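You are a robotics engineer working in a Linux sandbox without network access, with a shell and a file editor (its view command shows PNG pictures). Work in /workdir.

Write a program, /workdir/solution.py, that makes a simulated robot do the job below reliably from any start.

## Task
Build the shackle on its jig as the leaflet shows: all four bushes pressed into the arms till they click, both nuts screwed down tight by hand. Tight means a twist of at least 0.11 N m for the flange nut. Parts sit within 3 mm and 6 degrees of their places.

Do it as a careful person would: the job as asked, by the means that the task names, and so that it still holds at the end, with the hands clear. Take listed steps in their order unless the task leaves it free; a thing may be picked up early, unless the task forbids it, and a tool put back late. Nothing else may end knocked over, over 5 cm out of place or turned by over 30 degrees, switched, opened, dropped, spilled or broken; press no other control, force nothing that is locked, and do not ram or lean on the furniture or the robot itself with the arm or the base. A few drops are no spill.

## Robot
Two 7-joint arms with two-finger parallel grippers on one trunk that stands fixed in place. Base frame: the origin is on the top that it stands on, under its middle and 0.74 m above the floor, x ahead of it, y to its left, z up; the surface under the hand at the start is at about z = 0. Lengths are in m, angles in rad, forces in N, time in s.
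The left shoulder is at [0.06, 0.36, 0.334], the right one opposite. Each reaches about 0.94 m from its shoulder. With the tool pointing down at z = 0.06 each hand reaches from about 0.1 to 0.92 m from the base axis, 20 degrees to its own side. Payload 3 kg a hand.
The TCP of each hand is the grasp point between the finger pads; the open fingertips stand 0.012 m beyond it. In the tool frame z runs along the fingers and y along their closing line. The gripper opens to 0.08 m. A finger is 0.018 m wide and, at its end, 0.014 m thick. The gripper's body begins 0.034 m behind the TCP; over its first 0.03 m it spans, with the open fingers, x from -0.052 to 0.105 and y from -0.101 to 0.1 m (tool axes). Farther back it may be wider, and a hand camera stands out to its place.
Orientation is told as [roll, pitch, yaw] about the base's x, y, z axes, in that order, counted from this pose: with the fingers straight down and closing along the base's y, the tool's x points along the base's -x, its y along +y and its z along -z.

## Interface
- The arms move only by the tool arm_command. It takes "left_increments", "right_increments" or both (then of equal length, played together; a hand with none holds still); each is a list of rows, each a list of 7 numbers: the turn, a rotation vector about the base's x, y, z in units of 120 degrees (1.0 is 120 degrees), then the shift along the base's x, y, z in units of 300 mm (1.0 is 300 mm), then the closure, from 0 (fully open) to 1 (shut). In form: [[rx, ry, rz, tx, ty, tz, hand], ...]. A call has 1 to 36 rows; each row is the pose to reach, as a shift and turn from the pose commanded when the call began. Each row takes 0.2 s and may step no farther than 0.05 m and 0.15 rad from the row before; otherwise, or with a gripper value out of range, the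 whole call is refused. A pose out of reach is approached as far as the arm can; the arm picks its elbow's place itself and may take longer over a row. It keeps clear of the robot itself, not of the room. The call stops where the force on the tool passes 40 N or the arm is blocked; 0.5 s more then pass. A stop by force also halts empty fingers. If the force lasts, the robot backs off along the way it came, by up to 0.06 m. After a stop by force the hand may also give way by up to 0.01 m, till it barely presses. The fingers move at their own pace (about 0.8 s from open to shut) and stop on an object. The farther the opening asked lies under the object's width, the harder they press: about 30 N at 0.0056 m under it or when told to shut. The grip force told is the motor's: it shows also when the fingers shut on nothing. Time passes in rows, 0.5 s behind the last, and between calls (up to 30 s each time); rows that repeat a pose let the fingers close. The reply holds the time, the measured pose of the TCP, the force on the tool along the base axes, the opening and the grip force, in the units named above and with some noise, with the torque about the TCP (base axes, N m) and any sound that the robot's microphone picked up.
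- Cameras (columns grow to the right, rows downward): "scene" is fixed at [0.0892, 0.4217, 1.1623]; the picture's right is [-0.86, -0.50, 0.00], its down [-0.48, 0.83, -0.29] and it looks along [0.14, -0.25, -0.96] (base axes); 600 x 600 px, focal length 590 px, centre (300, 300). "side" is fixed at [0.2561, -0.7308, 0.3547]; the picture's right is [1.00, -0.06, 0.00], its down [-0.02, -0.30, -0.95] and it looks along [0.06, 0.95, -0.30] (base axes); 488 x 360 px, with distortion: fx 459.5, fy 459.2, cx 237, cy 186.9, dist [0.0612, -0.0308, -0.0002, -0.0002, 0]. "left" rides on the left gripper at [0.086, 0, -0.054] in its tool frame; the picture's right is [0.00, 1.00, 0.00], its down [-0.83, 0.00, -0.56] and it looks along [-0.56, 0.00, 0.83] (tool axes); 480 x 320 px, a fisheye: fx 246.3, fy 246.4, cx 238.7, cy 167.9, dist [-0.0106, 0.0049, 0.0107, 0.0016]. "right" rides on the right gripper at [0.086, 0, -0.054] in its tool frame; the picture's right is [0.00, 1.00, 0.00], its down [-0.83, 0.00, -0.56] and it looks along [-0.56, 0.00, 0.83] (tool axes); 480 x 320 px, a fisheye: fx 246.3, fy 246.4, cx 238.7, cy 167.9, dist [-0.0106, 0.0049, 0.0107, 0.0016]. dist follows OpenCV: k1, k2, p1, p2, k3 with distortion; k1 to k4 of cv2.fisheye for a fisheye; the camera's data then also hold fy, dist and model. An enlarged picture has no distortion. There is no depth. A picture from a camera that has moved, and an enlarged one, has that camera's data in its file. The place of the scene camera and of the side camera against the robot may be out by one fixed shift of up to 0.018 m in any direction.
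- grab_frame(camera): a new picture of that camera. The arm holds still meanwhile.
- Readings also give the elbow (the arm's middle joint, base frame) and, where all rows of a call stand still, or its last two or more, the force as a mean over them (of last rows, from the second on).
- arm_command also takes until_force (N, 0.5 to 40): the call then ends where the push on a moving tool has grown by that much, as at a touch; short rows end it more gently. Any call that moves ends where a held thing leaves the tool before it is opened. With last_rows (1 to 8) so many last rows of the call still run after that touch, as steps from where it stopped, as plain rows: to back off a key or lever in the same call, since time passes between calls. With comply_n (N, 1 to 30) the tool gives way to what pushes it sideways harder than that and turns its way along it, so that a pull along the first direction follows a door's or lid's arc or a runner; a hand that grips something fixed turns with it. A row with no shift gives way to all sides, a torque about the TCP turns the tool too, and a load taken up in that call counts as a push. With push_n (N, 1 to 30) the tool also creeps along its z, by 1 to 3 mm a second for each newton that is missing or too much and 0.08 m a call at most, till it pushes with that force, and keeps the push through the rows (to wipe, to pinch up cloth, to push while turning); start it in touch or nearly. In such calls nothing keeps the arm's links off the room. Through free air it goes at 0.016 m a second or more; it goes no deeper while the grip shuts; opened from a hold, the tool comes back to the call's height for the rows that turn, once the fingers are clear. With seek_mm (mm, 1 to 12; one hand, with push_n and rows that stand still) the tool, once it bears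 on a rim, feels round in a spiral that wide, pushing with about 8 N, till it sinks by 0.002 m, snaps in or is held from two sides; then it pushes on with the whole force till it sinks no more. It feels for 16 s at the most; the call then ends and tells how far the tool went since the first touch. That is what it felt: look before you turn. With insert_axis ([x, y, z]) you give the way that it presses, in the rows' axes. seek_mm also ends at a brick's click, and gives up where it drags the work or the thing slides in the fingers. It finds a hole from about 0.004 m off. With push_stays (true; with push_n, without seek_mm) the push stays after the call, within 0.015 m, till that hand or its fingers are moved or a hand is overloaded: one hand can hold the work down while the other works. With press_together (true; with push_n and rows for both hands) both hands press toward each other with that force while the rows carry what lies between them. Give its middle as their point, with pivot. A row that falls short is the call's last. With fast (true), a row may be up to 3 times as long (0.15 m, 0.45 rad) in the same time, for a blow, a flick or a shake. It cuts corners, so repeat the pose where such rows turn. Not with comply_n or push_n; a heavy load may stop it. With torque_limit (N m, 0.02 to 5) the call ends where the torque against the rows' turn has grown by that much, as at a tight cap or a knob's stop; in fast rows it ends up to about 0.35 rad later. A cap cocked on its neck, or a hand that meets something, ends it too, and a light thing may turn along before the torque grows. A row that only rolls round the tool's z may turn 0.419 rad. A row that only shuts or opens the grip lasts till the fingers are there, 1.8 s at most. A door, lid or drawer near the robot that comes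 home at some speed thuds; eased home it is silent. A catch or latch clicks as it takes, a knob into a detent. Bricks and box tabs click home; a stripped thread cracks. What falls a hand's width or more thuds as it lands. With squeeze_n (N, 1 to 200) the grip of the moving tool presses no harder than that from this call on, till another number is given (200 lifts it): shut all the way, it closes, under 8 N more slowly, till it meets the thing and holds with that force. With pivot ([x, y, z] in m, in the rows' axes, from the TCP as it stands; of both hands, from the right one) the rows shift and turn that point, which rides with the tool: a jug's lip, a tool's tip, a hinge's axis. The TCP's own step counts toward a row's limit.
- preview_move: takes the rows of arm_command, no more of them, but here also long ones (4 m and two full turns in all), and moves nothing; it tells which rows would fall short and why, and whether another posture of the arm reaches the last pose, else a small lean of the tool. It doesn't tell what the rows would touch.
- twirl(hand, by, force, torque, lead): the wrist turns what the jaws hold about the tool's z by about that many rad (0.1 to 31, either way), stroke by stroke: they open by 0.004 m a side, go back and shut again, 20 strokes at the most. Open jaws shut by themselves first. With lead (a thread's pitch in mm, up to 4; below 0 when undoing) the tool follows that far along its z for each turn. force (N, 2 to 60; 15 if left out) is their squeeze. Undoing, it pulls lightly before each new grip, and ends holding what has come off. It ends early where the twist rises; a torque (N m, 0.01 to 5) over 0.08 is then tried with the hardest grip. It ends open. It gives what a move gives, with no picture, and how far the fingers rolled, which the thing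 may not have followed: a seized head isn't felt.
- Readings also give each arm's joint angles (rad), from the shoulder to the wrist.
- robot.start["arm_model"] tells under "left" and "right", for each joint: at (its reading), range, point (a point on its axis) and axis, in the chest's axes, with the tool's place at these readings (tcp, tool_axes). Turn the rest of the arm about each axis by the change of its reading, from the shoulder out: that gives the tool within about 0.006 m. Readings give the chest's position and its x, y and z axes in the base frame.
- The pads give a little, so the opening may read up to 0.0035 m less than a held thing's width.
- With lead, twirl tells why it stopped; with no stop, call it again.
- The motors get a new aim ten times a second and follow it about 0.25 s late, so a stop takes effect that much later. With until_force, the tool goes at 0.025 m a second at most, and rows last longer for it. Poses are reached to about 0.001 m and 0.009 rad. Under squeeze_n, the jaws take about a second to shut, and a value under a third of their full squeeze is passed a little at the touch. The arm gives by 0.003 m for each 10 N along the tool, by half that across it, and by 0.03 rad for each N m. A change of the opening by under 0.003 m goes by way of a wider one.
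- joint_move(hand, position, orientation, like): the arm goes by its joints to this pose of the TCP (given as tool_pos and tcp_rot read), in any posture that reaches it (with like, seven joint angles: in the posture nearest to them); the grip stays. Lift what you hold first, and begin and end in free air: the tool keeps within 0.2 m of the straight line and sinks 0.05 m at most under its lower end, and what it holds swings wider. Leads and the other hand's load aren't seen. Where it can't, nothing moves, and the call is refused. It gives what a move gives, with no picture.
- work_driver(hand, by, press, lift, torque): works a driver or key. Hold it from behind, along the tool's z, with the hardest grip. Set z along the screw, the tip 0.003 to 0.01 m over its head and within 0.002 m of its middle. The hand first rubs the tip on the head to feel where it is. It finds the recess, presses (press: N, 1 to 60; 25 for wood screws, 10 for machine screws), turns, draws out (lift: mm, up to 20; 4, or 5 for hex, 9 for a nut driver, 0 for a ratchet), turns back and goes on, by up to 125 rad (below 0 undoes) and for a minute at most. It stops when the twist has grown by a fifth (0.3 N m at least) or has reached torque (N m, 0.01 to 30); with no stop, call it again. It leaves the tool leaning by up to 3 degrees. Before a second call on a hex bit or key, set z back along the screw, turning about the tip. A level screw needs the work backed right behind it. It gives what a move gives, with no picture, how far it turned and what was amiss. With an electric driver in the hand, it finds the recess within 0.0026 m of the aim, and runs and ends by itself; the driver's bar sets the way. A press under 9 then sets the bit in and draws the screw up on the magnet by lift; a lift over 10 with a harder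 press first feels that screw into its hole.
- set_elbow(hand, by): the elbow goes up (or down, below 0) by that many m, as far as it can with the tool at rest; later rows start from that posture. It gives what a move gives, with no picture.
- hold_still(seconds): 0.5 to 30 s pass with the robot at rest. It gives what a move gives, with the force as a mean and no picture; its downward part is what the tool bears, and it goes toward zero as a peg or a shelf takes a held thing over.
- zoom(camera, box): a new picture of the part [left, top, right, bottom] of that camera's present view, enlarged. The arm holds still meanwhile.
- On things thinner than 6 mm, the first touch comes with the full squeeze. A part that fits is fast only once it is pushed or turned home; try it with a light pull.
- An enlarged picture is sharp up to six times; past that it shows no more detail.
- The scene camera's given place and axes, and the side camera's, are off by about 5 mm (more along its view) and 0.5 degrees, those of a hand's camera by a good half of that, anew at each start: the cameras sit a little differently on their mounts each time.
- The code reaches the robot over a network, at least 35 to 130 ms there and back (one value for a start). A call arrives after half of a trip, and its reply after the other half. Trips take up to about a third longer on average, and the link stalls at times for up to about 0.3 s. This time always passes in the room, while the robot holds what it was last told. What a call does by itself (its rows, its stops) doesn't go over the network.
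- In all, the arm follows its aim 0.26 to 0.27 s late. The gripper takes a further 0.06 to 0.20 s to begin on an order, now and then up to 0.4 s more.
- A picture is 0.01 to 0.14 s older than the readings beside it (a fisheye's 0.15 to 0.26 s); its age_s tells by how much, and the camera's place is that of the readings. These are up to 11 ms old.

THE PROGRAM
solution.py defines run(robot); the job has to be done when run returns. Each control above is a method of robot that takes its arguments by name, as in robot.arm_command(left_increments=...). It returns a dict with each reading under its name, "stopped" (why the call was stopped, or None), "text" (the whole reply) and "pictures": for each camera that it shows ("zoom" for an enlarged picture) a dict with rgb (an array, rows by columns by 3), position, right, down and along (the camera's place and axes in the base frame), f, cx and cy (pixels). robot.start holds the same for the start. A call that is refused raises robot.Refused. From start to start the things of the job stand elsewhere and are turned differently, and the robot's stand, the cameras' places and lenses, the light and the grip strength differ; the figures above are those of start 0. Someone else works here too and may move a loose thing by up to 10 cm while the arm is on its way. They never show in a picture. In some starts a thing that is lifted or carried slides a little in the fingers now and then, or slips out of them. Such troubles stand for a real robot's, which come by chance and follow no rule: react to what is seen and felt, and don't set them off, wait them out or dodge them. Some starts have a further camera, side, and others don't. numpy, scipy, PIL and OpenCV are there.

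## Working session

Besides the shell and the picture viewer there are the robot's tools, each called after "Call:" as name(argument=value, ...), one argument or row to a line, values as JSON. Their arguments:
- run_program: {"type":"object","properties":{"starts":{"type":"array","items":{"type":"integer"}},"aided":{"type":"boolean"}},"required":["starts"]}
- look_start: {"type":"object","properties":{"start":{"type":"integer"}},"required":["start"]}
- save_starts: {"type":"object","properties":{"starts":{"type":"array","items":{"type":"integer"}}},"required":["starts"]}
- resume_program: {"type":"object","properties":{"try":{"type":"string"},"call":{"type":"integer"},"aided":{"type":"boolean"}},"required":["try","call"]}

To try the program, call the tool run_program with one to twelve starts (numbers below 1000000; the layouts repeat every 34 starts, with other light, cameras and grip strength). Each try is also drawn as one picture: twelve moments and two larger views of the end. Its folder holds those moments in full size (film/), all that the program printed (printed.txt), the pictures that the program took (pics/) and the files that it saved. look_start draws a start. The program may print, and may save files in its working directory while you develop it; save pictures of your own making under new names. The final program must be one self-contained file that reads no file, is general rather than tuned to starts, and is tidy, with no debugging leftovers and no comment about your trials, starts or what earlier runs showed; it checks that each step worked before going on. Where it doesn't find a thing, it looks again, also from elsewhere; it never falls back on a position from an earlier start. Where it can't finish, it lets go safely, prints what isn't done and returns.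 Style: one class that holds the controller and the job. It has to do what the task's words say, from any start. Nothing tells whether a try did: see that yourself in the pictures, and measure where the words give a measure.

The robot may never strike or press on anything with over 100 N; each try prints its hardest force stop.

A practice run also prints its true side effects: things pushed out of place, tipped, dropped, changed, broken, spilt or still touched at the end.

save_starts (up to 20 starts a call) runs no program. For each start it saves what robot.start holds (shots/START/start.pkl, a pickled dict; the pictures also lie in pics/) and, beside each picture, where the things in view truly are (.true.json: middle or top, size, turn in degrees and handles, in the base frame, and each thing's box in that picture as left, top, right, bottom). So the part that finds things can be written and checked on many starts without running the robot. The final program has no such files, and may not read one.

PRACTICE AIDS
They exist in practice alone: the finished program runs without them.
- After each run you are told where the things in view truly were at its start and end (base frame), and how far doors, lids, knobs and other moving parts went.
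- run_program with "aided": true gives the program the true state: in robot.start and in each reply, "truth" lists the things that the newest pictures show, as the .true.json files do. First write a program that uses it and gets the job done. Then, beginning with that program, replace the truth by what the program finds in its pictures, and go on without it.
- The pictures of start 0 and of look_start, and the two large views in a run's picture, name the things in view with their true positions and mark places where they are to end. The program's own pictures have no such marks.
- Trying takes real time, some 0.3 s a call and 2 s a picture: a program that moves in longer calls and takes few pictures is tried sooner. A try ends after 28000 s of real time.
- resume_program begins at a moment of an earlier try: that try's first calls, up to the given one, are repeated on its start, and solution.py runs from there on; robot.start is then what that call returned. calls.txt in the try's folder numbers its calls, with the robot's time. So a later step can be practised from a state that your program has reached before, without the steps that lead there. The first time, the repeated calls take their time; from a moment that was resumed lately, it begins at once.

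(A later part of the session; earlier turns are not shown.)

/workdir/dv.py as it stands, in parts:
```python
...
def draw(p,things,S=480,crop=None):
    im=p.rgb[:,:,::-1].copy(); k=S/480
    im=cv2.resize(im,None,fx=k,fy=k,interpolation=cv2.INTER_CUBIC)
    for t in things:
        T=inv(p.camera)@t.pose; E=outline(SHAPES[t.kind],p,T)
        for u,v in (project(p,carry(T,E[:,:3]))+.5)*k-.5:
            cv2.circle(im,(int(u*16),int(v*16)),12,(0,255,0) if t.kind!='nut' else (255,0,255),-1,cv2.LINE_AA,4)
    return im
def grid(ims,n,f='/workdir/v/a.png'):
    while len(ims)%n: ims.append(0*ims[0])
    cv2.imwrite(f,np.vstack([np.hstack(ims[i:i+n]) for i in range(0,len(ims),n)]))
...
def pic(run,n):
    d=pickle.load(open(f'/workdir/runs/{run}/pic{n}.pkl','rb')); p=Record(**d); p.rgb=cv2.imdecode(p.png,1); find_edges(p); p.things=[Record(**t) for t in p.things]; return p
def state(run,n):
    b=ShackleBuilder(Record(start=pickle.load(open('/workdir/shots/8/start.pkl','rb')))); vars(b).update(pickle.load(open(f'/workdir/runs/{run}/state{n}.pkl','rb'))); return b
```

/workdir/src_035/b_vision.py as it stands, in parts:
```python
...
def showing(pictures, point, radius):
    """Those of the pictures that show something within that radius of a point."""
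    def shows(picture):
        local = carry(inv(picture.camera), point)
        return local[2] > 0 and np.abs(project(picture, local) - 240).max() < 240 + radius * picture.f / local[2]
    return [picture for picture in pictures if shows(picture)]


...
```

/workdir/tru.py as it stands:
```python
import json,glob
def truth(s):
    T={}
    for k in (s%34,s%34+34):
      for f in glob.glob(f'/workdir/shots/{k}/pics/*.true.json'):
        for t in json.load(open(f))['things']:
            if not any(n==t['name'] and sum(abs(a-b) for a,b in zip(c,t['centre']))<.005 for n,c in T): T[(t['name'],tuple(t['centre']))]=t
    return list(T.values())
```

Call:
run_program(
  starts=[89,75,90,92,93,94,97,99,100,101],
)

```text
start 89: the program ran to its end; ended at 1098 s after 469 calls; force stops 0; side effects: none; picture: runs/038_start89/film.png
truly, at the start (base frame, m): shackle arm middle [0.438, 0.308, 0.027], turned -97.0 degrees; shackle arm middle [0.413, -0.112, 0.027], turned -84.0 degrees; shackle bolt middle [0.372, 0.122, 0.046], turned -108.0 degrees; shackle bolt middle [0.316, 0.34, 0.058], turned 95.0 degrees; twin spacer middle [0.349, -0.202, 0.022], turned 109.0 degrees; flanged bush middle [0.387, 0.408, 0.022], turned -149.0 degrees; flanged bush middle [0.26, 0.28, 0.022], turned -131.0 degrees; flanged bush middle [0.287, -0.028, 0.022], turned 44.0 degrees; flanged bush middle [0.25, -0.206, 0.022], turned 115.0 degrees; flange nut middle [0.159, 0.119, 0.007], turned -2.0 degrees; flange nut middle [0.105, 0.102, 0.007], turned -8.0 degrees; leaflet middle [0.655, 0.078, 0.133], turned -91.0 degrees; bolt kit board middle [0.366, 0.317, 0.01], turned -97.0 degrees; spacer kit board middle [0.342, -0.119, 0.01], turned -84.0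 degrees
truly, at the end (base frame, m): shackle arm middle [0.3, 0.1, 0.075], turned -90.0 degrees; shackle arm middle [0.3, 0.1, 0.031], turned -90.0 degrees; shackle bolt middle [0.3, 0.045, 0.058], turned -96.0 degrees; shackle bolt middle [0.3, 0.155, 0.058], turned 144.0 degrees; twin spacer middle [0.3, 0.1, 0.057], turned 90.0 degrees; flanged bush middle [0.3, 0.045, 0.08], turned -118.0 degrees; flanged bush middle [0.3, 0.155, 0.08], turned 166.0 degrees; flanged bush middle [0.3, 0.045, 0.036], turned 100.0 degrees; flanged bush middle [0.3, 0.155, 0.036], turned 133.0 degrees; flange nut middle [0.3, 0.155, 0.097], turned 25.0 degrees; flange nut middle [0.3, 0.045, 0.097], turned -156.0 degrees
The shackle is built.
1098.1 103 313 MB

start 75: the program ran to its end; ended at 1998 s after 1050 calls; force stops 0; side effects: none; picture: runs/038_start75/film.png
truly, at the start (base frame, m): shackle arm middle [0.435, 0.369, 0.027], turned -91.0 degrees; shackle arm middle [0.397, -0.16, 0.027], turned -90.0 degrees; shackle bolt middle [0.257, 0.22, 0.046], turned -97.0 degrees; shackle bolt middle [0.359, 0.544, 0.01], turned 3.0 degrees; twin spacer middle [0.461, -0.074, 0.011], turned 102.0 degrees; flanged bush middle [0.25, 0.523, 0.01], turned 156.0 degrees; flanged bush middle [0.291, 0.382, 0.022], turned -91.0 degrees; flanged bush middle [0.178, -0.17, 0.01], turned 114.0 degrees; flanged bush middle [0.22, -0.224, 0.022], turned -131.0 degrees; flange nut middle [0.239, 0.358, 0.013], turned 151.0 degrees; flange nut middle [0.286, 0.011, 0.019], turned -79.0 degrees; leaflet middle [0.634, 0.08, 0.133], turned -91.0 degrees; bolt kit board middle [0.363, 0.371, 0.01], turned -91.0 degrees; spacer kit board middle [0.325,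 -0.16, 0.01], turned -90.0 degrees
truly, at the end (base frame, m): shackle arm middle [0.3, 0.1, 0.075], turned -90.0 degrees; shackle arm middle [0.3, 0.1, 0.031], turned -90.0 degrees; shackle bolt middle [0.3, 0.045, 0.058], turned -156.0 degrees; shackle bolt middle [0.3, 0.155, 0.058], turned 84.0 degrees; twin spacer middle [0.3, 0.1, 0.057], turned 90.0 degrees; flanged bush middle [0.3, 0.045, 0.08], turned 31.0 degrees; flanged bush middle [0.3, 0.155, 0.08], turned 177.0 degrees; flanged bush middle [0.299, 0.045, 0.036], turned 143.0 degrees; flanged bush middle [0.3, 0.155, 0.036], turned -100.0 degrees; flange nut middle [0.3, 0.155, 0.097], turned 26.0 degrees; flange nut middle [0.3, 0.045, 0.097], turned 24.0 degrees
Trying again: the nut has slipped out of the fingers.
Trying again: the spacer has slipped out of the fingers.
Trying again: the nut is not where it was.
Trying again: the nut is not where it was.
Trying again: the nut is not where it was.
Trying again: the nut is not where it was.
Trying again: the fingers did not get the nut.
The shackle is built.
1997.5 495 313 MB

start 90: the program ran to its end; ended at 1415 s after 571 calls; force stops 0; side effects: none; picture: runs/038_start90/film.png
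truly, at the start (base frame, m): shackle arm middle [0.416, 0.09, 0.027], turned -84.0 degrees; shackle arm middle [0.418, -0.434, 0.027], turned -78.0 degrees; shackle bolt middle [0.48, -0.101, 0.046], turned 13.0 degrees; shackle bolt middle [0.402, -0.089, 0.046], turned -149.0 degrees; twin spacer middle [0.313, -0.514, 0.023], turned 23.0 degrees; flanged bush middle [0.164, 0.134, 0.01], turned -17.0 degrees; flanged bush middle [0.175, 0.073, 0.01], turned -93.0 degrees; flanged bush middle [0.171, -0.483, 0.01], turned -157.0 degrees; flanged bush middle [0.168, -0.584, 0.01], turned 110.0 degrees; flange nut middle [0.1, 0.001, 0.007], turned 15.0 degrees; flange nut middle [0.357, -0.382, 0.019], turned -172.0 degrees; bolt kit board middle [0.344, 0.083, 0.01], turned -84.0 degrees; spacer kit board middle [0.348, -0.449, 0.01], turned -78.0 degrees; leaflet middle [0.622, -0.332, 0.133], turned -87.0 degrees
truly, at the end (base frame, m): shackle arm middle [0.3, -0.2, 0.031], turned -90.0 degrees; shackle arm middle [0.3, -0.2, 0.075], turned 90.0 degrees; shackle bolt middle [0.3, -0.145, 0.058], turned -36.0 degrees; shackle bolt middle [0.3, -0.255, 0.058], turned 25.0 degrees; twin spacer middle [0.3, -0.2, 0.057], turned -90.0 degrees; flanged bush middle [0.3, -0.255, 0.08], turned 132.0 degrees; flanged bush middle [0.3, -0.145, 0.036], turned -152.0 degrees; flanged bush middle [0.3, -0.255, 0.036], turned -98.0 degrees; flanged bush middle [0.3, -0.145, 0.08], turned -161.0 degrees; flange nut middle [0.3, -0.145, 0.097], turned -94.0 degrees; flange nut middle [0.3, -0.255, 0.097], turned -156.0 degrees
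Trying again: the spacer is not where it was.
The shackle is built.
1414.5 239 313 MB

start 92: the program ran to its end; ended at 1809 s after 1044 calls; force stops 0; side effects: none; picture: runs/038_start92/film.png
truly, at the start (base frame, m): shackle arm middle [0.405, 0.412, 0.027], turned -77.0 degrees; shackle arm middle [0.428, -0.167, 0.027], turned -76.0 degrees; shackle bolt middle [0.377, 0.079, 0.046], turned 170.0 degrees; shackle bolt middle [0.439, 0.189, 0.046], turned 4.0 degrees; twin spacer middle [0.289, 0.012, 0.022], turned 137.0 degrees; flanged bush middle [0.328, 0.479, 0.022], turned -123.0 degrees; flanged bush middle [0.313, 0.407, 0.022], turned -55.0 degrees; flanged bush middle [0.264, -0.206, 0.022], turned -168.0 degrees; flanged bush middle [0.181, -0.273, 0.01], turned -44.0 degrees; flange nut middle [0.457, 0.139, 0.007], turned 168.0 degrees; flange nut middle [0.315, -0.148, 0.019], turned 176.0 degrees; leaflet middle [0.631, 0.171, 0.133], turned -90.0 degrees; bolt kit board middle [0.335, 0.395, 0.01], turned -77.0 degrees; spacer kit board middle [0.358, -0.184, 0.01], turned -76.0 degrees
truly, at the end (base frame, m): shackle arm middle [0.3, 0.1, 0.031], turned -90.0 degrees; shackle arm middle [0.3, 0.1, 0.075], turned -90.0 degrees; shackle bolt middle [0.3, 0.045, 0.058], turned 24.0 degrees; shackle bolt middle [0.3, 0.155, 0.058], turned -36.0 degrees; twin spacer middle [0.3, 0.1, 0.057], turned -90.0 degrees; flanged bush middle [0.3, 0.045, 0.036], turned 130.0 degrees; flanged bush middle [0.3, 0.155, 0.036], turned -166.0 degrees; flanged bush middle [0.3, 0.155, 0.08], turned 163.0 degrees; flanged bush middle [0.3, 0.045, 0.08], turned -100.0 degrees; flange nut middle [0.3, 0.045, 0.097],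 turned -35.0 degrees; flange nut middle [0.3, 0.155, 0.097], turned 84.0 degrees
Trying again: the spacer is not where it was.
Trying again: the spacer is not where it was.
Trying again: the spacer is not where it was.
Trying again: the spacer is not where it was.
Trying again: the spacer is not where it was.
Trying again: the spacer is not where it was.
Trying again: the spacer is not where it was.
Trying again: the spacer is not where it was.
The shackle is built.
1809.0 278 317 MB

start 93: the program ran to its end; ended at 1201 s after 810 calls; force stops 0; side effects: none; picture: runs/038_start93/film.png
truly, at the start (base frame, m): shackle arm middle [0.298, 0.148, 0.027], turned -86.0 degrees; shackle arm middle [0.395, -0.31, 0.027], turned -58.0 degrees; shackle bolt middle [0.393, -0.001, 0.046], turned 36.0 degrees; shackle bolt middle [0.465, 0.012, 0.046], turned -103.0 degrees; twin spacer middle [0.263, -0.105, 0.022], turned 23.0 degrees; flanged bush middle [0.209, 0.254, 0.022], turned 41.0 degrees; flanged bush middle [0.088, 0.16, 0.01], turned -150.0 degrees; flanged bush middle [0.332, -0.322, 0.022], turned 47.0 degrees; flanged bush middle [0.277, -0.457, 0.022], turned 37.0 degrees; flange nut middle [0.214, 0.033, 0.019], turned -17.0 degrees; flange nut middle [0.187, -0.261, 0.007], turned -137.0 degrees; spacer kit board middle [0.334, -0.348, 0.01], turned -58.0 degrees; leaflet middle [0.647, -0.097, 0.133], turned -92.0 degrees
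truly, at the end (base frame, m): shackle arm middle [0.298, 0.148, 0.027], turned -86.0 degrees; shackle arm middle [0.395, -0.31, 0.027], turned -58.0 degrees; shackle bolt middle [0.44, 0.15, 0.046], turned -180.0 degrees; shackle bolt middle [0.465, 0.012, 0.046], turned -103.0 degrees; twin spacer middle [0.281, -0.163, 0.023], turned 7.0 degrees; flanged bush middle [0.209, 0.254, 0.022], turned 41.0 degrees; flanged bush middle [0.088, 0.16, 0.01], turned -150.0 degrees; flanged bush middle [0.332, -0.322, 0.022], turned 47.0 degrees; flanged bush middle [0.277, -0.457, 0.022], turned 37.0 degrees; flange nut middle [0.214, 0.033, 0.019], turned -17.0 degrees; flange nut middle [0.187, -0.261, 0.007], turned -137.0 degrees
Trying again: the spacer has slipped out of the fingers.
Trying again: the bolt does not go on.
Trying again: the bolt does not go on.
Trying again: the bolt does not go on.
Trying again: the bolt does not go on.
Trying again: the bolt does not go on.
Trying again: the bolt does not go on.
Trying again: the bolt does not go on.
Trying again: the bolt does not go on.
Given up, as the bolt does not go on. Not built in: bolt, bolt, arm, bush, bush, spacer, arm, bush, bush, nut, nut
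1201.2 93 310 MB

start 94: the program ran to its end; ended at 1043 s after 464 calls; force stops 0; side effects: none; picture: runs/038_start94/film.png
truly, at the start (base frame, m): shackle arm middle [0.439, 0.282, 0.027], turned -87.0 degrees; shackle arm middle [0.401, -0.301, 0.027], turned -97.0 degrees; shackle bolt middle [0.41, 0.152, 0.046], turned 87.0 degrees; shackle bolt middle [0.329, -0.062, 0.058], turned -10.0 degrees; twin spacer middle [0.253, -0.002, 0.021], turned 165.0 degrees; flanged bush middle [0.169, 0.288, 0.01], turned 148.0 degrees; flanged bush middle [0.158, 0.225, 0.01], turned -114.0 degrees; flanged bush middle [0.166, -0.295, 0.01], turned 96.0 degrees; flanged bush middle [0.299, -0.35, 0.022], turned 22.0 degrees; flange nut middle [0.196, 0.142, 0.007], turned 165.0 degrees; flange nut middle [0.185, -0.093, 0.007], turned -158.0 degrees; leaflet middle [0.628, -0.108, 0.133], turned -89.0 degrees; bolt kit board middle [0.367, 0.279, 0.01], turned -87.0 degrees
truly, at the end (base frame, m): shackle arm middle [0.3, 0.0, 0.075], turned -90.0 degrees; shackle arm middle [0.3, 0.0, 0.031], turned -90.0 degrees; shackle bolt middle [0.3, 0.055, 0.058], turned -96.0 degrees; shackle bolt middle [0.3, -0.055, 0.058], turned -36.0 degrees; twin spacer middle [0.3, 0.0, 0.057], turned 90.0 degrees; flanged bush middle [0.3, -0.055, 0.08], turned 126.0 degrees; flanged bush middle [0.3, 0.055, 0.08], turned 36.0 degrees; flanged bush middle [0.3, 0.055, 0.036], turned 128.0 degrees; flanged bush middle [0.299, -0.055, 0.036], turned 83.0 degrees; flange nut middle [0.3, -0.055, 0.097], turned 25.0 degrees; flange nut middle [0.3, 0.055, 0.097], turned 144.0 degrees
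The shackle is built.
1043.1 112 316 MB

start 97: the program ran to its end; ended at 1345 s after 725 calls; force stops 1, the hardest at 40 N; side effects: none; picture: runs/038_start97/film.png
truly, at the start (base frame, m): shackle arm middle [0.377, 0.35, 0.027], turned -114.0 degrees; shackle arm middle [0.444, -0.146, 0.027], turned -87.0 degrees; shackle bolt middle [0.392, 0.226, 0.046], turned 97.0 degrees; shackle bolt middle [0.37, 0.466, 0.058], turned 132.0 degrees; twin spacer middle [0.204, 0.098, 0.011], turned 98.0 degrees; flanged bush middle [0.308, 0.498, 0.022], turned 15.0 degrees; flanged bush middle [0.307, 0.412, 0.022], turned -79.0 degrees; flanged bush middle [0.169, -0.211, 0.01], turned 148.0 degrees; flanged bush middle [0.28, -0.235, 0.022], turned -88.0 degrees; flange nut middle [0.248, 0.341, 0.019], turned 30.0 degrees; flange nut middle [0.247, -0.096, 0.014], turned 59.0 degrees; leaflet middle [0.633, 0.156, 0.133], turned -84.0 degrees; bolt kit board middle [0.311, 0.379, 0.01], turned -114.0 degrees; spacer kit board middle [0.372, -0.15, 0.01], turned -87.0 degrees
truly, at the end (base frame, m): shackle arm middle [0.3, 0.1, 0.075], turned -90.0 degrees; shackle arm middle [0.3, 0.1, 0.031], turned -90.0 degrees; shackle bolt middle [0.3, 0.045, 0.058], turned 144.0 degrees; shackle bolt middle [0.3, 0.155, 0.058], turned 84.0 degrees; twin spacer middle [0.299, 0.1, 0.057], turned 90.0 degrees; flanged bush middle [0.3, 0.045, 0.08], turned -51.0 degrees; flanged bush middle [0.3, 0.155, 0.08], turned -112.0 degrees; flanged bush middle [0.3, 0.045, 0.036], turned 123.0 degrees; flange nut middle [0.3, 0.045, 0.097], turned -35.0 degrees; flange nut middle [0.3, 0.155, 0.097], turned 23.0 degrees
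Trying again: the bolt does not go on.
Trying again: the bush is not where it was.
Trying again: the nut has slipped out of the fingers.
The shackle is built.
1345.0 179 314 MB

start 99: the program ran to its end; ended at 1280 s after 607 calls; force stops 0; side effects: none; picture: runs/038_start99/film.png
truly, at the start (base frame, m): shackle arm middle [0.317, 0.058, 0.027], turned -79.0 degrees; shackle arm middle [0.361, -0.429, 0.027], turned -92.0 degrees; shackle bolt middle [0.471, -0.074, 0.046], turned 107.0 degrees; shackle bolt middle [0.239, 0.219, 0.046], turned -124.0 degrees; twin spacer middle [0.368, -0.178, 0.018], turned 121.0 degrees; flanged bush middle [0.122, 0.125, 0.022], turned -59.0 degrees; flanged bush middle [0.209, 0.087, 0.022], turned 26.0 degrees; flanged bush middle [0.236, -0.512, 0.022], turned -44.0 degrees; flanged bush middle [0.265, -0.609, 0.01], turned -77.0 degrees; flange nut middle [0.158, -0.025, 0.019], turned -110.0 degrees; flange nut middle [0.285, -0.408, 0.019], turned -51.0 degrees; leaflet middle [0.624, -0.062, 0.133], turned -89.0 degrees; spacer kit board middle [0.289, -0.426, 0.01], turned -92.0 degrees; bolt kit board middle [0.246, 0.044, 0.01], turned -79.0 degrees
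truly, at the end (base frame, m): shackle arm middle [0.3, -0.2, 0.031], turned -90.0 degrees; shackle arm middle [0.3, -0.2, 0.075], turned 90.0 degrees; shackle bolt middle [0.3, -0.145, 0.058], turned -156.0 degrees; shackle bolt middle [0.3, -0.255, 0.058], turned -95.0 degrees; twin spacer middle [0.3, -0.2, 0.057], turned 90.0 degrees; flanged bush middle [0.3, -0.255, 0.08], turned -49.0 degrees; flanged bush middle [0.3, -0.145, 0.036], turned 52.0 degrees; flanged bush middle [0.3, -0.145, 0.08], turned 18.0 degrees; flanged bush middle [0.3, -0.255, 0.036], turned -18.0 degrees; flange nut middle [0.3, -0.145, 0.097], turned -155.0 degrees; flange nut middle [0.3, -0.255, 0.097], turned -94.0 degrees
Trying again: the arm has slipped out of the fingers.
The shackle is built.
1280.1 167 314 MB

start 100: the program ran to its end; ended at 1339 s after 625 calls; force stops 0; side effects: none; picture: runs/038_start100/film.png
truly, at the start (base frame, m): shackle arm middle [0.438, 0.206, 0.027], turned -90.0 degrees; shackle arm middle [0.397, -0.36, 0.027], turned -90.0 degrees; shackle bolt middle [0.455, -0.093, 0.046], turned -175.0 degrees; shackle bolt middle [0.188, 0.183, 0.01], turned 83.0 degrees; twin spacer middle [0.416, -0.186, 0.011], turned 143.0 degrees; flanged bush middle [0.201, 0.304, 0.01], turned -4.0 degrees; flanged bush middle [0.182, 0.218, 0.01], turned -30.0 degrees; flanged bush middle [0.184, -0.402, 0.01], turned 22.0 degrees; flanged bush middle [0.329, -0.495, 0.01], turned -153.0 degrees; flange nut middle [0.336, 0.103, 0.019], turned 5.0 degrees; flange nut middle [0.277, -0.253, 0.019], turned 67.0 degrees; leaflet middle [0.631, -0.184, 0.133], turned -85.0 degrees; spacer kit board middle [0.325, -0.36, 0.01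], turned -90.0 degrees; bolt kit board middle [0.366, 0.205, 0.01], turned -90.0 degrees
truly, at the end (base frame, m): shackle arm middle [0.3, -0.1, 0.075], turned -90.0 degrees; shackle arm middle [0.3, -0.1, 0.031], turned 90.0 degrees; shackle bolt middle [0.3, -0.155, 0.058], turned 84.0 degrees; shackle bolt middle [0.3, -0.045, 0.058], turned 84.0 degrees; twin spacer middle [0.301, -0.1, 0.057], turned -90.0 degrees; flanged bush middle [0.3, -0.045, 0.036], turned 52.0 degrees; flanged bush middle [0.3, -0.155, 0.036], turned -16.0 degrees; flanged bush middle [0.301, -0.045, 0.08], turned -40.0 degrees; flanged bush middle [0.3, -0.155, 0.08], turned -89.0 degrees; flange nut middle [0.3, -0.155, 0.097], turned 143.0 degrees; flange nut middle [0.3, -0.045, 0.097], turned 87.0 degrees
Trying again: the fingers did not get the bush.
Trying again: the fingers did not get the bush.
The shackle is built.
1339.4 181 313 MB

start 101: the program ran to its end; ended at 1252 s after 686 calls; force stops 0; side effects: none; picture: runs/038_start101/film.png
truly, at the start (base frame, m): shackle arm middle [0.403, 0.141, 0.027], turned -93.0 degrees; shackle arm middle [0.389, -0.432, 0.027], turned -105.0 degrees; shackle bolt middle [0.346, 0.014, 0.046], turned 3.0 degrees; shackle bolt middle [0.466, -0.053, 0.046], turned 106.0 degrees; twin spacer middle [0.16, -0.16, 0.011], turned -103.0 degrees; flanged bush middle [0.161, 0.217, 0.01], turned 61.0 degrees; flanged bush middle [0.26, 0.157, 0.022], turned -93.0 degrees; flanged bush middle [0.206, -0.396, 0.022], turned -163.0 degrees; flanged bush middle [0.281, -0.542, 0.01], turned -32.0 degrees; flange nut middle [0.187, 0.044, 0.007], turned 111.0 degrees; flange nut middle [0.344, -0.317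, 0.019], turned 132.0 degrees; leaflet middle [0.648, -0.026, 0.133], turned -92.0 degrees; bolt kit board middle [0.331, 0.144, 0.01], turned -93.0 degrees; spacer kit board middle [0.319, -0.413, 0.01], turned -105.0 degrees
truly, at the end (base frame, m): shackle arm middle [0.3, -0.1, 0.075], turned -90.0 degrees; shackle arm middle [0.3, -0.1, 0.031], turned 90.0 degrees; shackle bolt middle [0.3, -0.045, 0.058], turned 24.0 degrees; shackle bolt middle [0.3, -0.155, 0.058], turned -155.0 degrees; twin spacer middle [0.3, -0.1, 0.057], turned -90.0 degrees; flanged bush middle [0.3, -0.045, 0.036], turned 127.0 degrees; flanged bush middle [0.3, -0.155, 0.08], turned -65.0 degrees; flanged bush middle [0.3, -0.045, 0.08], turned -98.0 degrees; flanged bush middle [0.3, -0.155, 0.036], turned 118.0 degrees; flange nut middle [0.3, -0.045, 0.097], turned 25.0 degrees; flange nut middle [0.3, -0.155, 0.097], turned -36.0 degrees
Trying again: the bolt has slipped out of the fingers.
Trying again: the left hand finds no way.
Trying again: the left hand finds no way.
Trying again: the bolt is not where it was.
The shackle is built.
1252.5 172 314 MB
```

```bash
cd /workdir
cut -c1-200 runs/038_start93/log.txt | head -70
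```

```text
#102 t124 c5.5 calibrate [ 299.85 -100.05   -0.  ] lean0.0 yaw90.1 [3.27 0.77 1.43] [ 0.  -0.  -0.2] [-0.04  1.63  0.43] [-0.1 -0.1  0.1]
#102 t124 c8.2 find_loose_parts ji0:0.68 le63:0.53 sp0:0.49 bo0:0.48 sp2:0.66 ar0:0.64 ar0:0.57 bu0:0.68 nu180:0.63 nu0:0.61 bu0:0.58 bo0:0.55 bu0:0.54 bu0:0.54 bo0:0.50
checkpoint 102
#102 t124 c1.5 plan_pick left w8.1 tilt2 rel0 cost0.97
#106 t143 c0.1 inspect spacer [ 263.37 -105.18   14.2 ] lean2.4 yaw23.5 d[-0.01 -0.28  3.21] clear0.45
#106 t143 c1.1 plan_pick left w8.1 tilt2 rel0 cost0.28
#110 t148 c0.1 inspect spacer [ 263.46 -104.98   15.27] lean2.9 yaw23.4 d[-0.03 -0.02  1.06] clear0.28
#110 t148 c0.8 plan_pick left w8.1 tilt3 rel0 cost0.30
#114 t154 c0.0 take spacer True 7.8
#117 t159 c1.8 put_down [313.6 -48.6]
#117 TROUBLE the spacer has slipped out of the fingers
#165 t198 c11.6 find_loose_parts ji0:0.68 le63:0.53 sp0:0.49 bo0:0.48 ar0:0.61 ar0:0.61 nu180:0.65 nu0:0.64 bu0:0.62 bu0:0.62 bu0:0.56 bu0:0.56 bo0:0.50 bo0:0.46 sp91:0.32
#165 t198 c0.6 plan_pick left w12 tilt0 rel0 cost1.01
#172 t225 c0.2 inspect bolt [392.82  -0.95   0.  ] lean0.0 yaw13.3 d[-0.23  0.04  0.  ] clear0.44
#172 t225 c0.5 plan_pick left w12 tilt0 rel0 cost0.17
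#176 t230 c0.1 inspect bolt [392.81  -0.98   0.01] lean0.0 yaw13.2 d[-0.   -0.04  0.  ] clear0.40
#176 t230 c0.6 plan_pick left w12 tilt0 rel0 cost0.16
#182 t237 c0.0 take bolt True 11.0
checkpoint 183
#214 t254 c0.5 check_grip [-0.03 -0.01  0.3 ] [ -0.    0.2 -21. ] clear0.46
#218 t259 c0.6 check_grip [-0.13  0.02 -0.02] [-0. -0. -0.] clear0.46
peck [0. 0. 0.] 8.1 [-0.02 -1.57] [ 0.2 -0.8  0.1]
peck [0.   0.   0.12] 8.1 [-0.17 -0.72] [-0.4 -0.1  0.6]
peck [ 0.    0.   -0.12] 8.0 [0.39 1.15] [-0.5 -0.9  1.6]
peck [0.   0.   0.24] 7.9 [0.42 0.28] [-0.4  0.2  0.6]
peck [ 0.    0.   -0.24] 7.9 [ 0.01 -0.21] [-0.9 -0.1  0.5]
peck [0.   0.   0.37] 7.8 [ 0.28 -0.29] [0.  0.3 0.5]
peck [ 0.    0.   -0.37] 7.9 [ 2.21 -0.58] [ 1.3 -0.3  0.4]
peck [0.   0.   0.49] 7.6 [-0.96  0.27] [-0.1  0.1  2.1]
peck [ 0.    0.   -0.49] 7.6 [-0.03  0.54] [-0.7  1.4  1.6]
peck [0.   0.   0.61] 7.5 [-0.2  -1.19] [-0.6  0.3  0.8]
peck [ 0.    0.   -0.61] 7.6 [0.01 0.29] [ 0.9 -1.   0.5]
peck [0.   0.   0.73] 7.5 [-0.94 -0.23] [-0.5 -0.4  0.2]
peck [ 0.    0.   -0.73] 7.3 [-1.32  0.51] [-0.2 -0.7  1.2]
peck [0.   0.   0.86] 7.5 [-0.3   0.72] [ 0.5 -0.4  1.2]
peck [ 0.    0.   -0.86] 7.4 [-0.74  0.28] [ 0.1 -0.9  0.2]
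peck [0 0 0] 7.3 [-1.07 -0.09] [ 0.3 -0.9  1.7]
peck [0 0 0] 7.3 [-1.4   0.22] [0.3 0.1 0.7]
peck [0.9 0.  0. ] 7.3 [-0.94 -0.18] [-0.5  0.   1.7]
peck [-0.73  0.53  0.  ] 7.2 [-0.87  0.63] [0.9 0.  1.4]
peck [ 0.28 -0.86  0.  ] 7.2 [-1.25  0.2 ] [ 0.1 -2.   0.8]
peck [0.28 0.86 0.  ] 7.2 [-2.06  2.55] [-0.3 -0.3  1.2]
peck [-0.73 -0.53  0.  ] 7.0 [-0.45 -0.5 ] [-0.8 -0.3  0.3]
peck [1.8 0.  0. ] 7.2 [ 1.07 -0.83] [-0.4  0.1  0.3]
peck [-1.46  1.06  0.  ] 6.9 [ 0.28 -0.12] [0.  0.1 0.5]
peck [ 0.56 -1.71  0.  ] 7.2 [-0.12 -3.37] [ 0.7  0.3 -0.4]
peck [0.56 1.71 0.  ] 7.0 [ 0.38 -0.89] [-0.6 -0.7  0.9]
peck [-1.46 -1.06  0.  ] 7.0 [-0.61 -1.55] [0.9 0.4 0.9]
#275 t348 c0.5 put_on 
#275 TROUBLE the bolt does not go on
checkpoint 275
#279 t353 c0.6 check_grip [-0.5   0.09 -0.89] [0.3 3.6 6. ] clear0.46
#283 t358 c0.8 check_grip [-0.1   0.    0.08] [-0.3  0.  -3. ] clear0.46
peck [0. 0. 0.] 7.5 [ 0.37 -1.66] [0.7 0.2 0.2]
peck [0.   0.   0.12] 7.5 [ 0.12 -3.13] [0.7 0.4 0.6]
peck [ 0.    0.   -0.12] 7.7 [-0.17  0.23] [0.3 0.1 0.7]
peck [0.   0.   0.24] 7.6 [-0.27 -0.47] [-1.4 -0.9 -0.1]
peck [ 0.    0.   -0.24] 7.7 [0.25 1.95] [ 1.  -0.5  0.9]
peck [0.   0.   0.37] 7.6 [-0.93  0.16] [-0.4 -1.3  1.2]
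peck [ 0.    0.   -0.37] 7.6 [-0.85  1.27] [ 0.7 -0.2  1. ]
peck [0.   0.   0.49] 7.6 [-0.55 -1.15] [-0.3 -0.3  0.8]
peck [ 0.    0.   -0.49] 7.4 [-1.24  2.04] [0.6 0.1 1.2]
peck [0.   0.   0.61] 7.5 [-1.1  -1.64] [0.7 0.  1. ]
peck [ 0.    0.   -0.61] 7.7 [-0.2   1.25] [ 0.1 -1.   1.9]
peck [0.   0.   0.73] 7.7 [ 0.08 -2.91] [0.9 0.5 1.3]
peck [ 0.    0.   -0.73] 7.4 [ 0.81 -0.52] [-0.3  0.3  1. ]
peck [0.   0.   0.86] 7.7 [ 0.81 -2.42] [ 0.4 -0.2  1.7]
peck [ 0.    0.   -0.86] 7.8 [0.59 1.4 ] [-0.1 -1.   1. ]
peck [0 0 0] 7.6 [ 1.03 -2.15] [-0.6  0.1  0.4]
peck [0 0 0] 7.6 [ 1.76 -2.29] [0.2 0.4 0.5]
```

View /workdir/runs/038_start93/film.png

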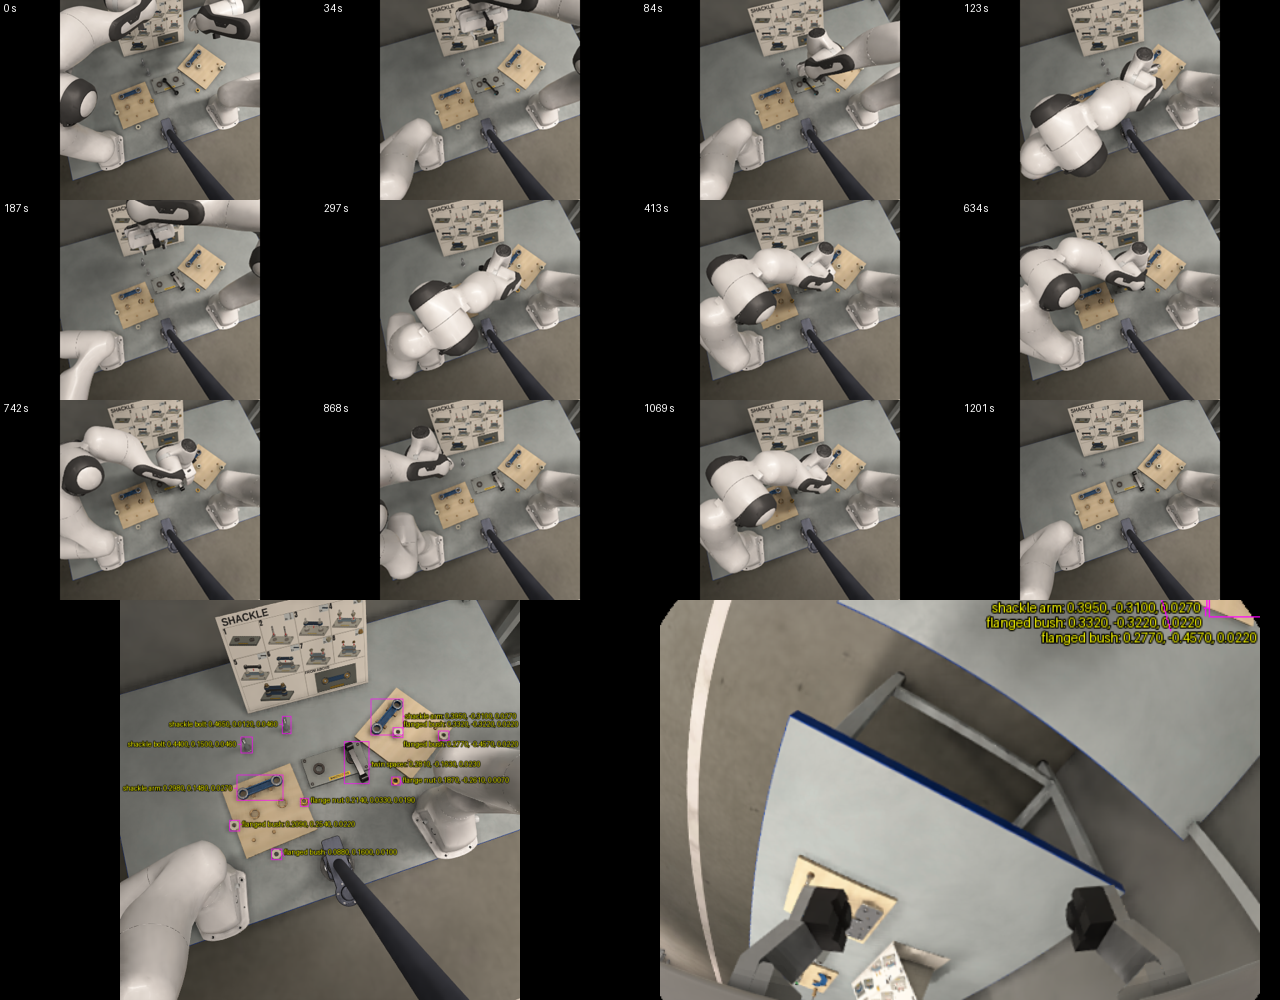

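```bash
cd /workdir && cat > s17.py <<'E'
from dv import *
b=state('038_start93',183)
for t in b.things:
    if t.kind=='spacer': print(t.pose,t.clear)
import re
ns=sorted(int(re.findall(r'pic(\d+)',f)[0]) for f in glob.glob('runs/038_start93/pic*.pkl')); ns=[n for n in ns if 117<n<=165]
P=[pic('038_start93',n) for n in ns]; V=showing(P,np.array((281,-163,23.)),0)
sp=[t for t in b.things if t.kind in('spacer','jig')]
grid([draw(p,sp,400) for p in V][:6],3)
E
python s17.py; cut -c1-200 runs/038_start92/log.txt | grep -E 'spacer|find_loose' | head -40
```

```text
[[ -0.     0.01   1.   349.86]
 [  1.     0.02   0.   -64.19]
 [ -0.02   1.    -0.01  12.28]
 [  0.     0.     0.     1.  ]] 0.3210745203248118
#104 t129 c8.3 find_loose_parts ji0:0.62 le63:0.46 bo0:0.49 sp0:0.54 sp4:0.60 ar0:0.60 ar0:0.59 bu0:0.67 nu0:0.64 bu0:0.60 bu0:0.59 bo0:0.55 bu0:0.55 nu0:0.55 bo0:0.43
#111 t162 c0.1 inspect spacer [289.11  12.86  15.34] lean3.4 yaw136.8 d[0.13 0.33 4.3 ] clear0.46
#116 t168 c0.2 inspect spacer [289.45  12.85  14.51] lean3.1 yaw136.4 d[ 0.15  0.06 -0.82] clear0.17
#116 TROUBLE the spacer is not where it was
#166 t218 c8.4 find_loose_parts ji0:0.62 le63:0.46 bo0:0.49 sp0:0.54 sp3:0.60 ar0:0.58 ar0:0.57 nu0:0.68 bu0:0.59 bu0:0.58 bu0:0.58 bu0:0.57 nu0:0.54 bo0:0.52 bo0:0.45
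#170 t233 c0.1 inspect spacer [289.23  12.79  15.36] lean3.4 yaw-43.3 d[0.62 0.17 5.3 ] clear0.44
#175 t240 c0.1 inspect spacer [289.28  12.59  14.71] lean2.8 yaw-43.6 d[ 0.   -0.09 -0.65] clear0.17
#175 TROUBLE the spacer is not where it was
#226 t288 c7.2 find_loose_parts ji0:0.62 le63:0.46 bo0:0.49 sp0:0.54 ar0:0.60 ar0:0.57 sp5:0.55 bu0:0.62 nu0:0.60 nu0:0.57 bo0:0.55 bu0:0.55 bu0:0.54 bu0:0.52 bo0:0.50
#231 t305 c0.1 inspect spacer [288.91  13.16  10.33] lean3.3 yaw-43.2 d[0.4  0.09 0.76] clear0.45
#236 t310 c0.2 inspect spacer [289.14  13.15  15.31] lean3.4 yaw-43.2 d[ 0.18 -0.03  4.98] clear0.42
#240 t317 c0.1 inspect spacer [289.47  13.09  14.39] lean3.2 yaw-43.7 d[ 0.11 -0.03 -0.92] clear0.18
#240 TROUBLE the spacer is not where it was
#295 t370 c9.5 find_loose_parts ji0:0.62 le63:0.46 bo0:0.49 sp0:0.54 sp4:0.60 ar0:0.58 ar0:0.58 bu0:0.65 nu0:0.62 bu0:0.59 bu0:0.59 nu0:0.55 bu0:0.54 bo0:0.52 bo0:0.42
#300 t389 c0.2 inspect spacer [289.01  13.01  15.35] lean3.2 yaw136.6 d[-0.05  0.39  4.91] clear0.47
#306 t397 c0.2 inspect spacer [288.98  12.73  14.76] lean2.7 yaw136.3 d[-0.07 -0.18 -0.58] clear0.17
#306 TROUBLE the spacer is not where it was
#360 t450 c8.2 find_loose_parts ji0:0.62 le63:0.46 bo0:0.49 sp0:0.54 sp3:0.59 ar0:0.57 ar0:0.56 nu0:0.68 bu0:0.59 bu0:0.59 bu0:0.56 bu0:0.55 nu0:0.53 bo0:0.51 bo0:0.46
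#366 t467 c0.1 inspect spacer [289.45  12.88  15.2 ] lean3.4 yaw-43.3 d[0.76 0.39 4.47] clear0.44
#371 t474 c0.1 inspect spacer [289.59  12.84  14.67] lean3.1 yaw-43.4 d[-0.02  0.02 -0.53] clear0.18
#371 TROUBLE the spacer is not where it was
#423 t522 c9.2 find_loose_parts ji0:0.62 le63:0.46 bo0:0.49 sp0:0.54 ar0:0.61 ar0:0.58 sp5:0.56 bu0:0.62 nu0:0.59 nu0:0.59 bu0:0.55 bo0:0.55 bu0:0.55 bo0:0.53 bu0:0.52
#431 t547 c0.1 inspect spacer [289.34  12.61  15.3 ] lean3.3 yaw136.7 d[ 0.21 -0.44  4.61] clear0.45
#436 t554 c0.2 inspect spacer [289.57  12.91  14.54] lean3.2 yaw136.5 d[ 0.05  0.33 -0.76] clear0.17
#436 TROUBLE the spacer is not where it was
#489 t605 c12.8 find_loose_parts ji0:0.62 le63:0.46 bo0:0.49 sp0:0.54 ar0:0.60 ar0:0.59 sp4:0.59 bu0:0.67 nu0:0.63 bu0:0.60 bu0:0.59 nu0:0.56 bo0:0.56 bu0:0.54 bo0:0.42
#494 t629 c0.1 inspect spacer [289.42  12.97  15.58] lean3.6 yaw136.8 d[ 0.58 -0.07  4.17] clear0.46
#498 t634 c0.1 inspect spacer [289.74  12.85  14.95] lean3.1 yaw136.4 d[ 0.16 -0.04 -0.62] clear0.18
#498 TROUBLE the spacer is not where it was
#552 t688 c9.2 find_loose_parts ji0:0.62 le63:0.46 bo0:0.49 sp0:0.54 sp4:0.60 ar0:0.57 ar0:0.56 nu0:0.67 bu0:0.59 bu0:0.58 bu0:0.58 bu0:0.57 nu0:0.53 bo0:0.52 bo0:0.44
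#557 t706 c0.2 inspect spacer [289.72  13.36  10.65] lean5.3 yaw-43.5 d[ 0.84  0.09 -0.01] clear0.46
#562 t713 c0.1 inspect spacer [289.71  13.27  15.53] lean5.0 yaw-43.5 d[-0.06 -0.01  4.89] clear0.39
#567 t721 c0.2 inspect spacer [289.8   12.86  14.71] lean4.3 yaw-43.6 d[ 0.02 -0.26 -0.8 ] clear0.18
#567 TROUBLE the spacer is not where it was
#617 t769 c11.1 find_loose_parts ji0:0.62 le63:0.46 bo0:0.49 sp0:0.54 ar0:0.60 ar0:0.59 sp5:0.56 bu0:0.62 nu0:0.60 nu0:0.57 bo0:0.57 bu0:0.56 bu0:0.54 bu0:0.51 bo0:0.50
#624 t794 c0.2 inspect spacer [289.9   13.81  10.31] lean6.0 yaw136.5 d[1.04 0.43 0.58] clear0.43
#628 t800 c0.2 inspect spacer [289.96  13.64  10.59] lean5.9 yaw136.5 d[ 0.06 -0.13  0.28] clear0.39
#634 t809 c0.0 take spacer True 7.8
#820 t1100 c0.2 inspect spacer [ 411.01 -420.42    0.48] lean0.8 yaw-179.9 d[ 1.07 -0.28  0.48] clear0.41
#824 t1103 c0.2 inspect spacer [ 410.82 -420.31    0.73] lean0.8 yaw-179.9 d[-0.14  0.09  0.24] clear0.40
```

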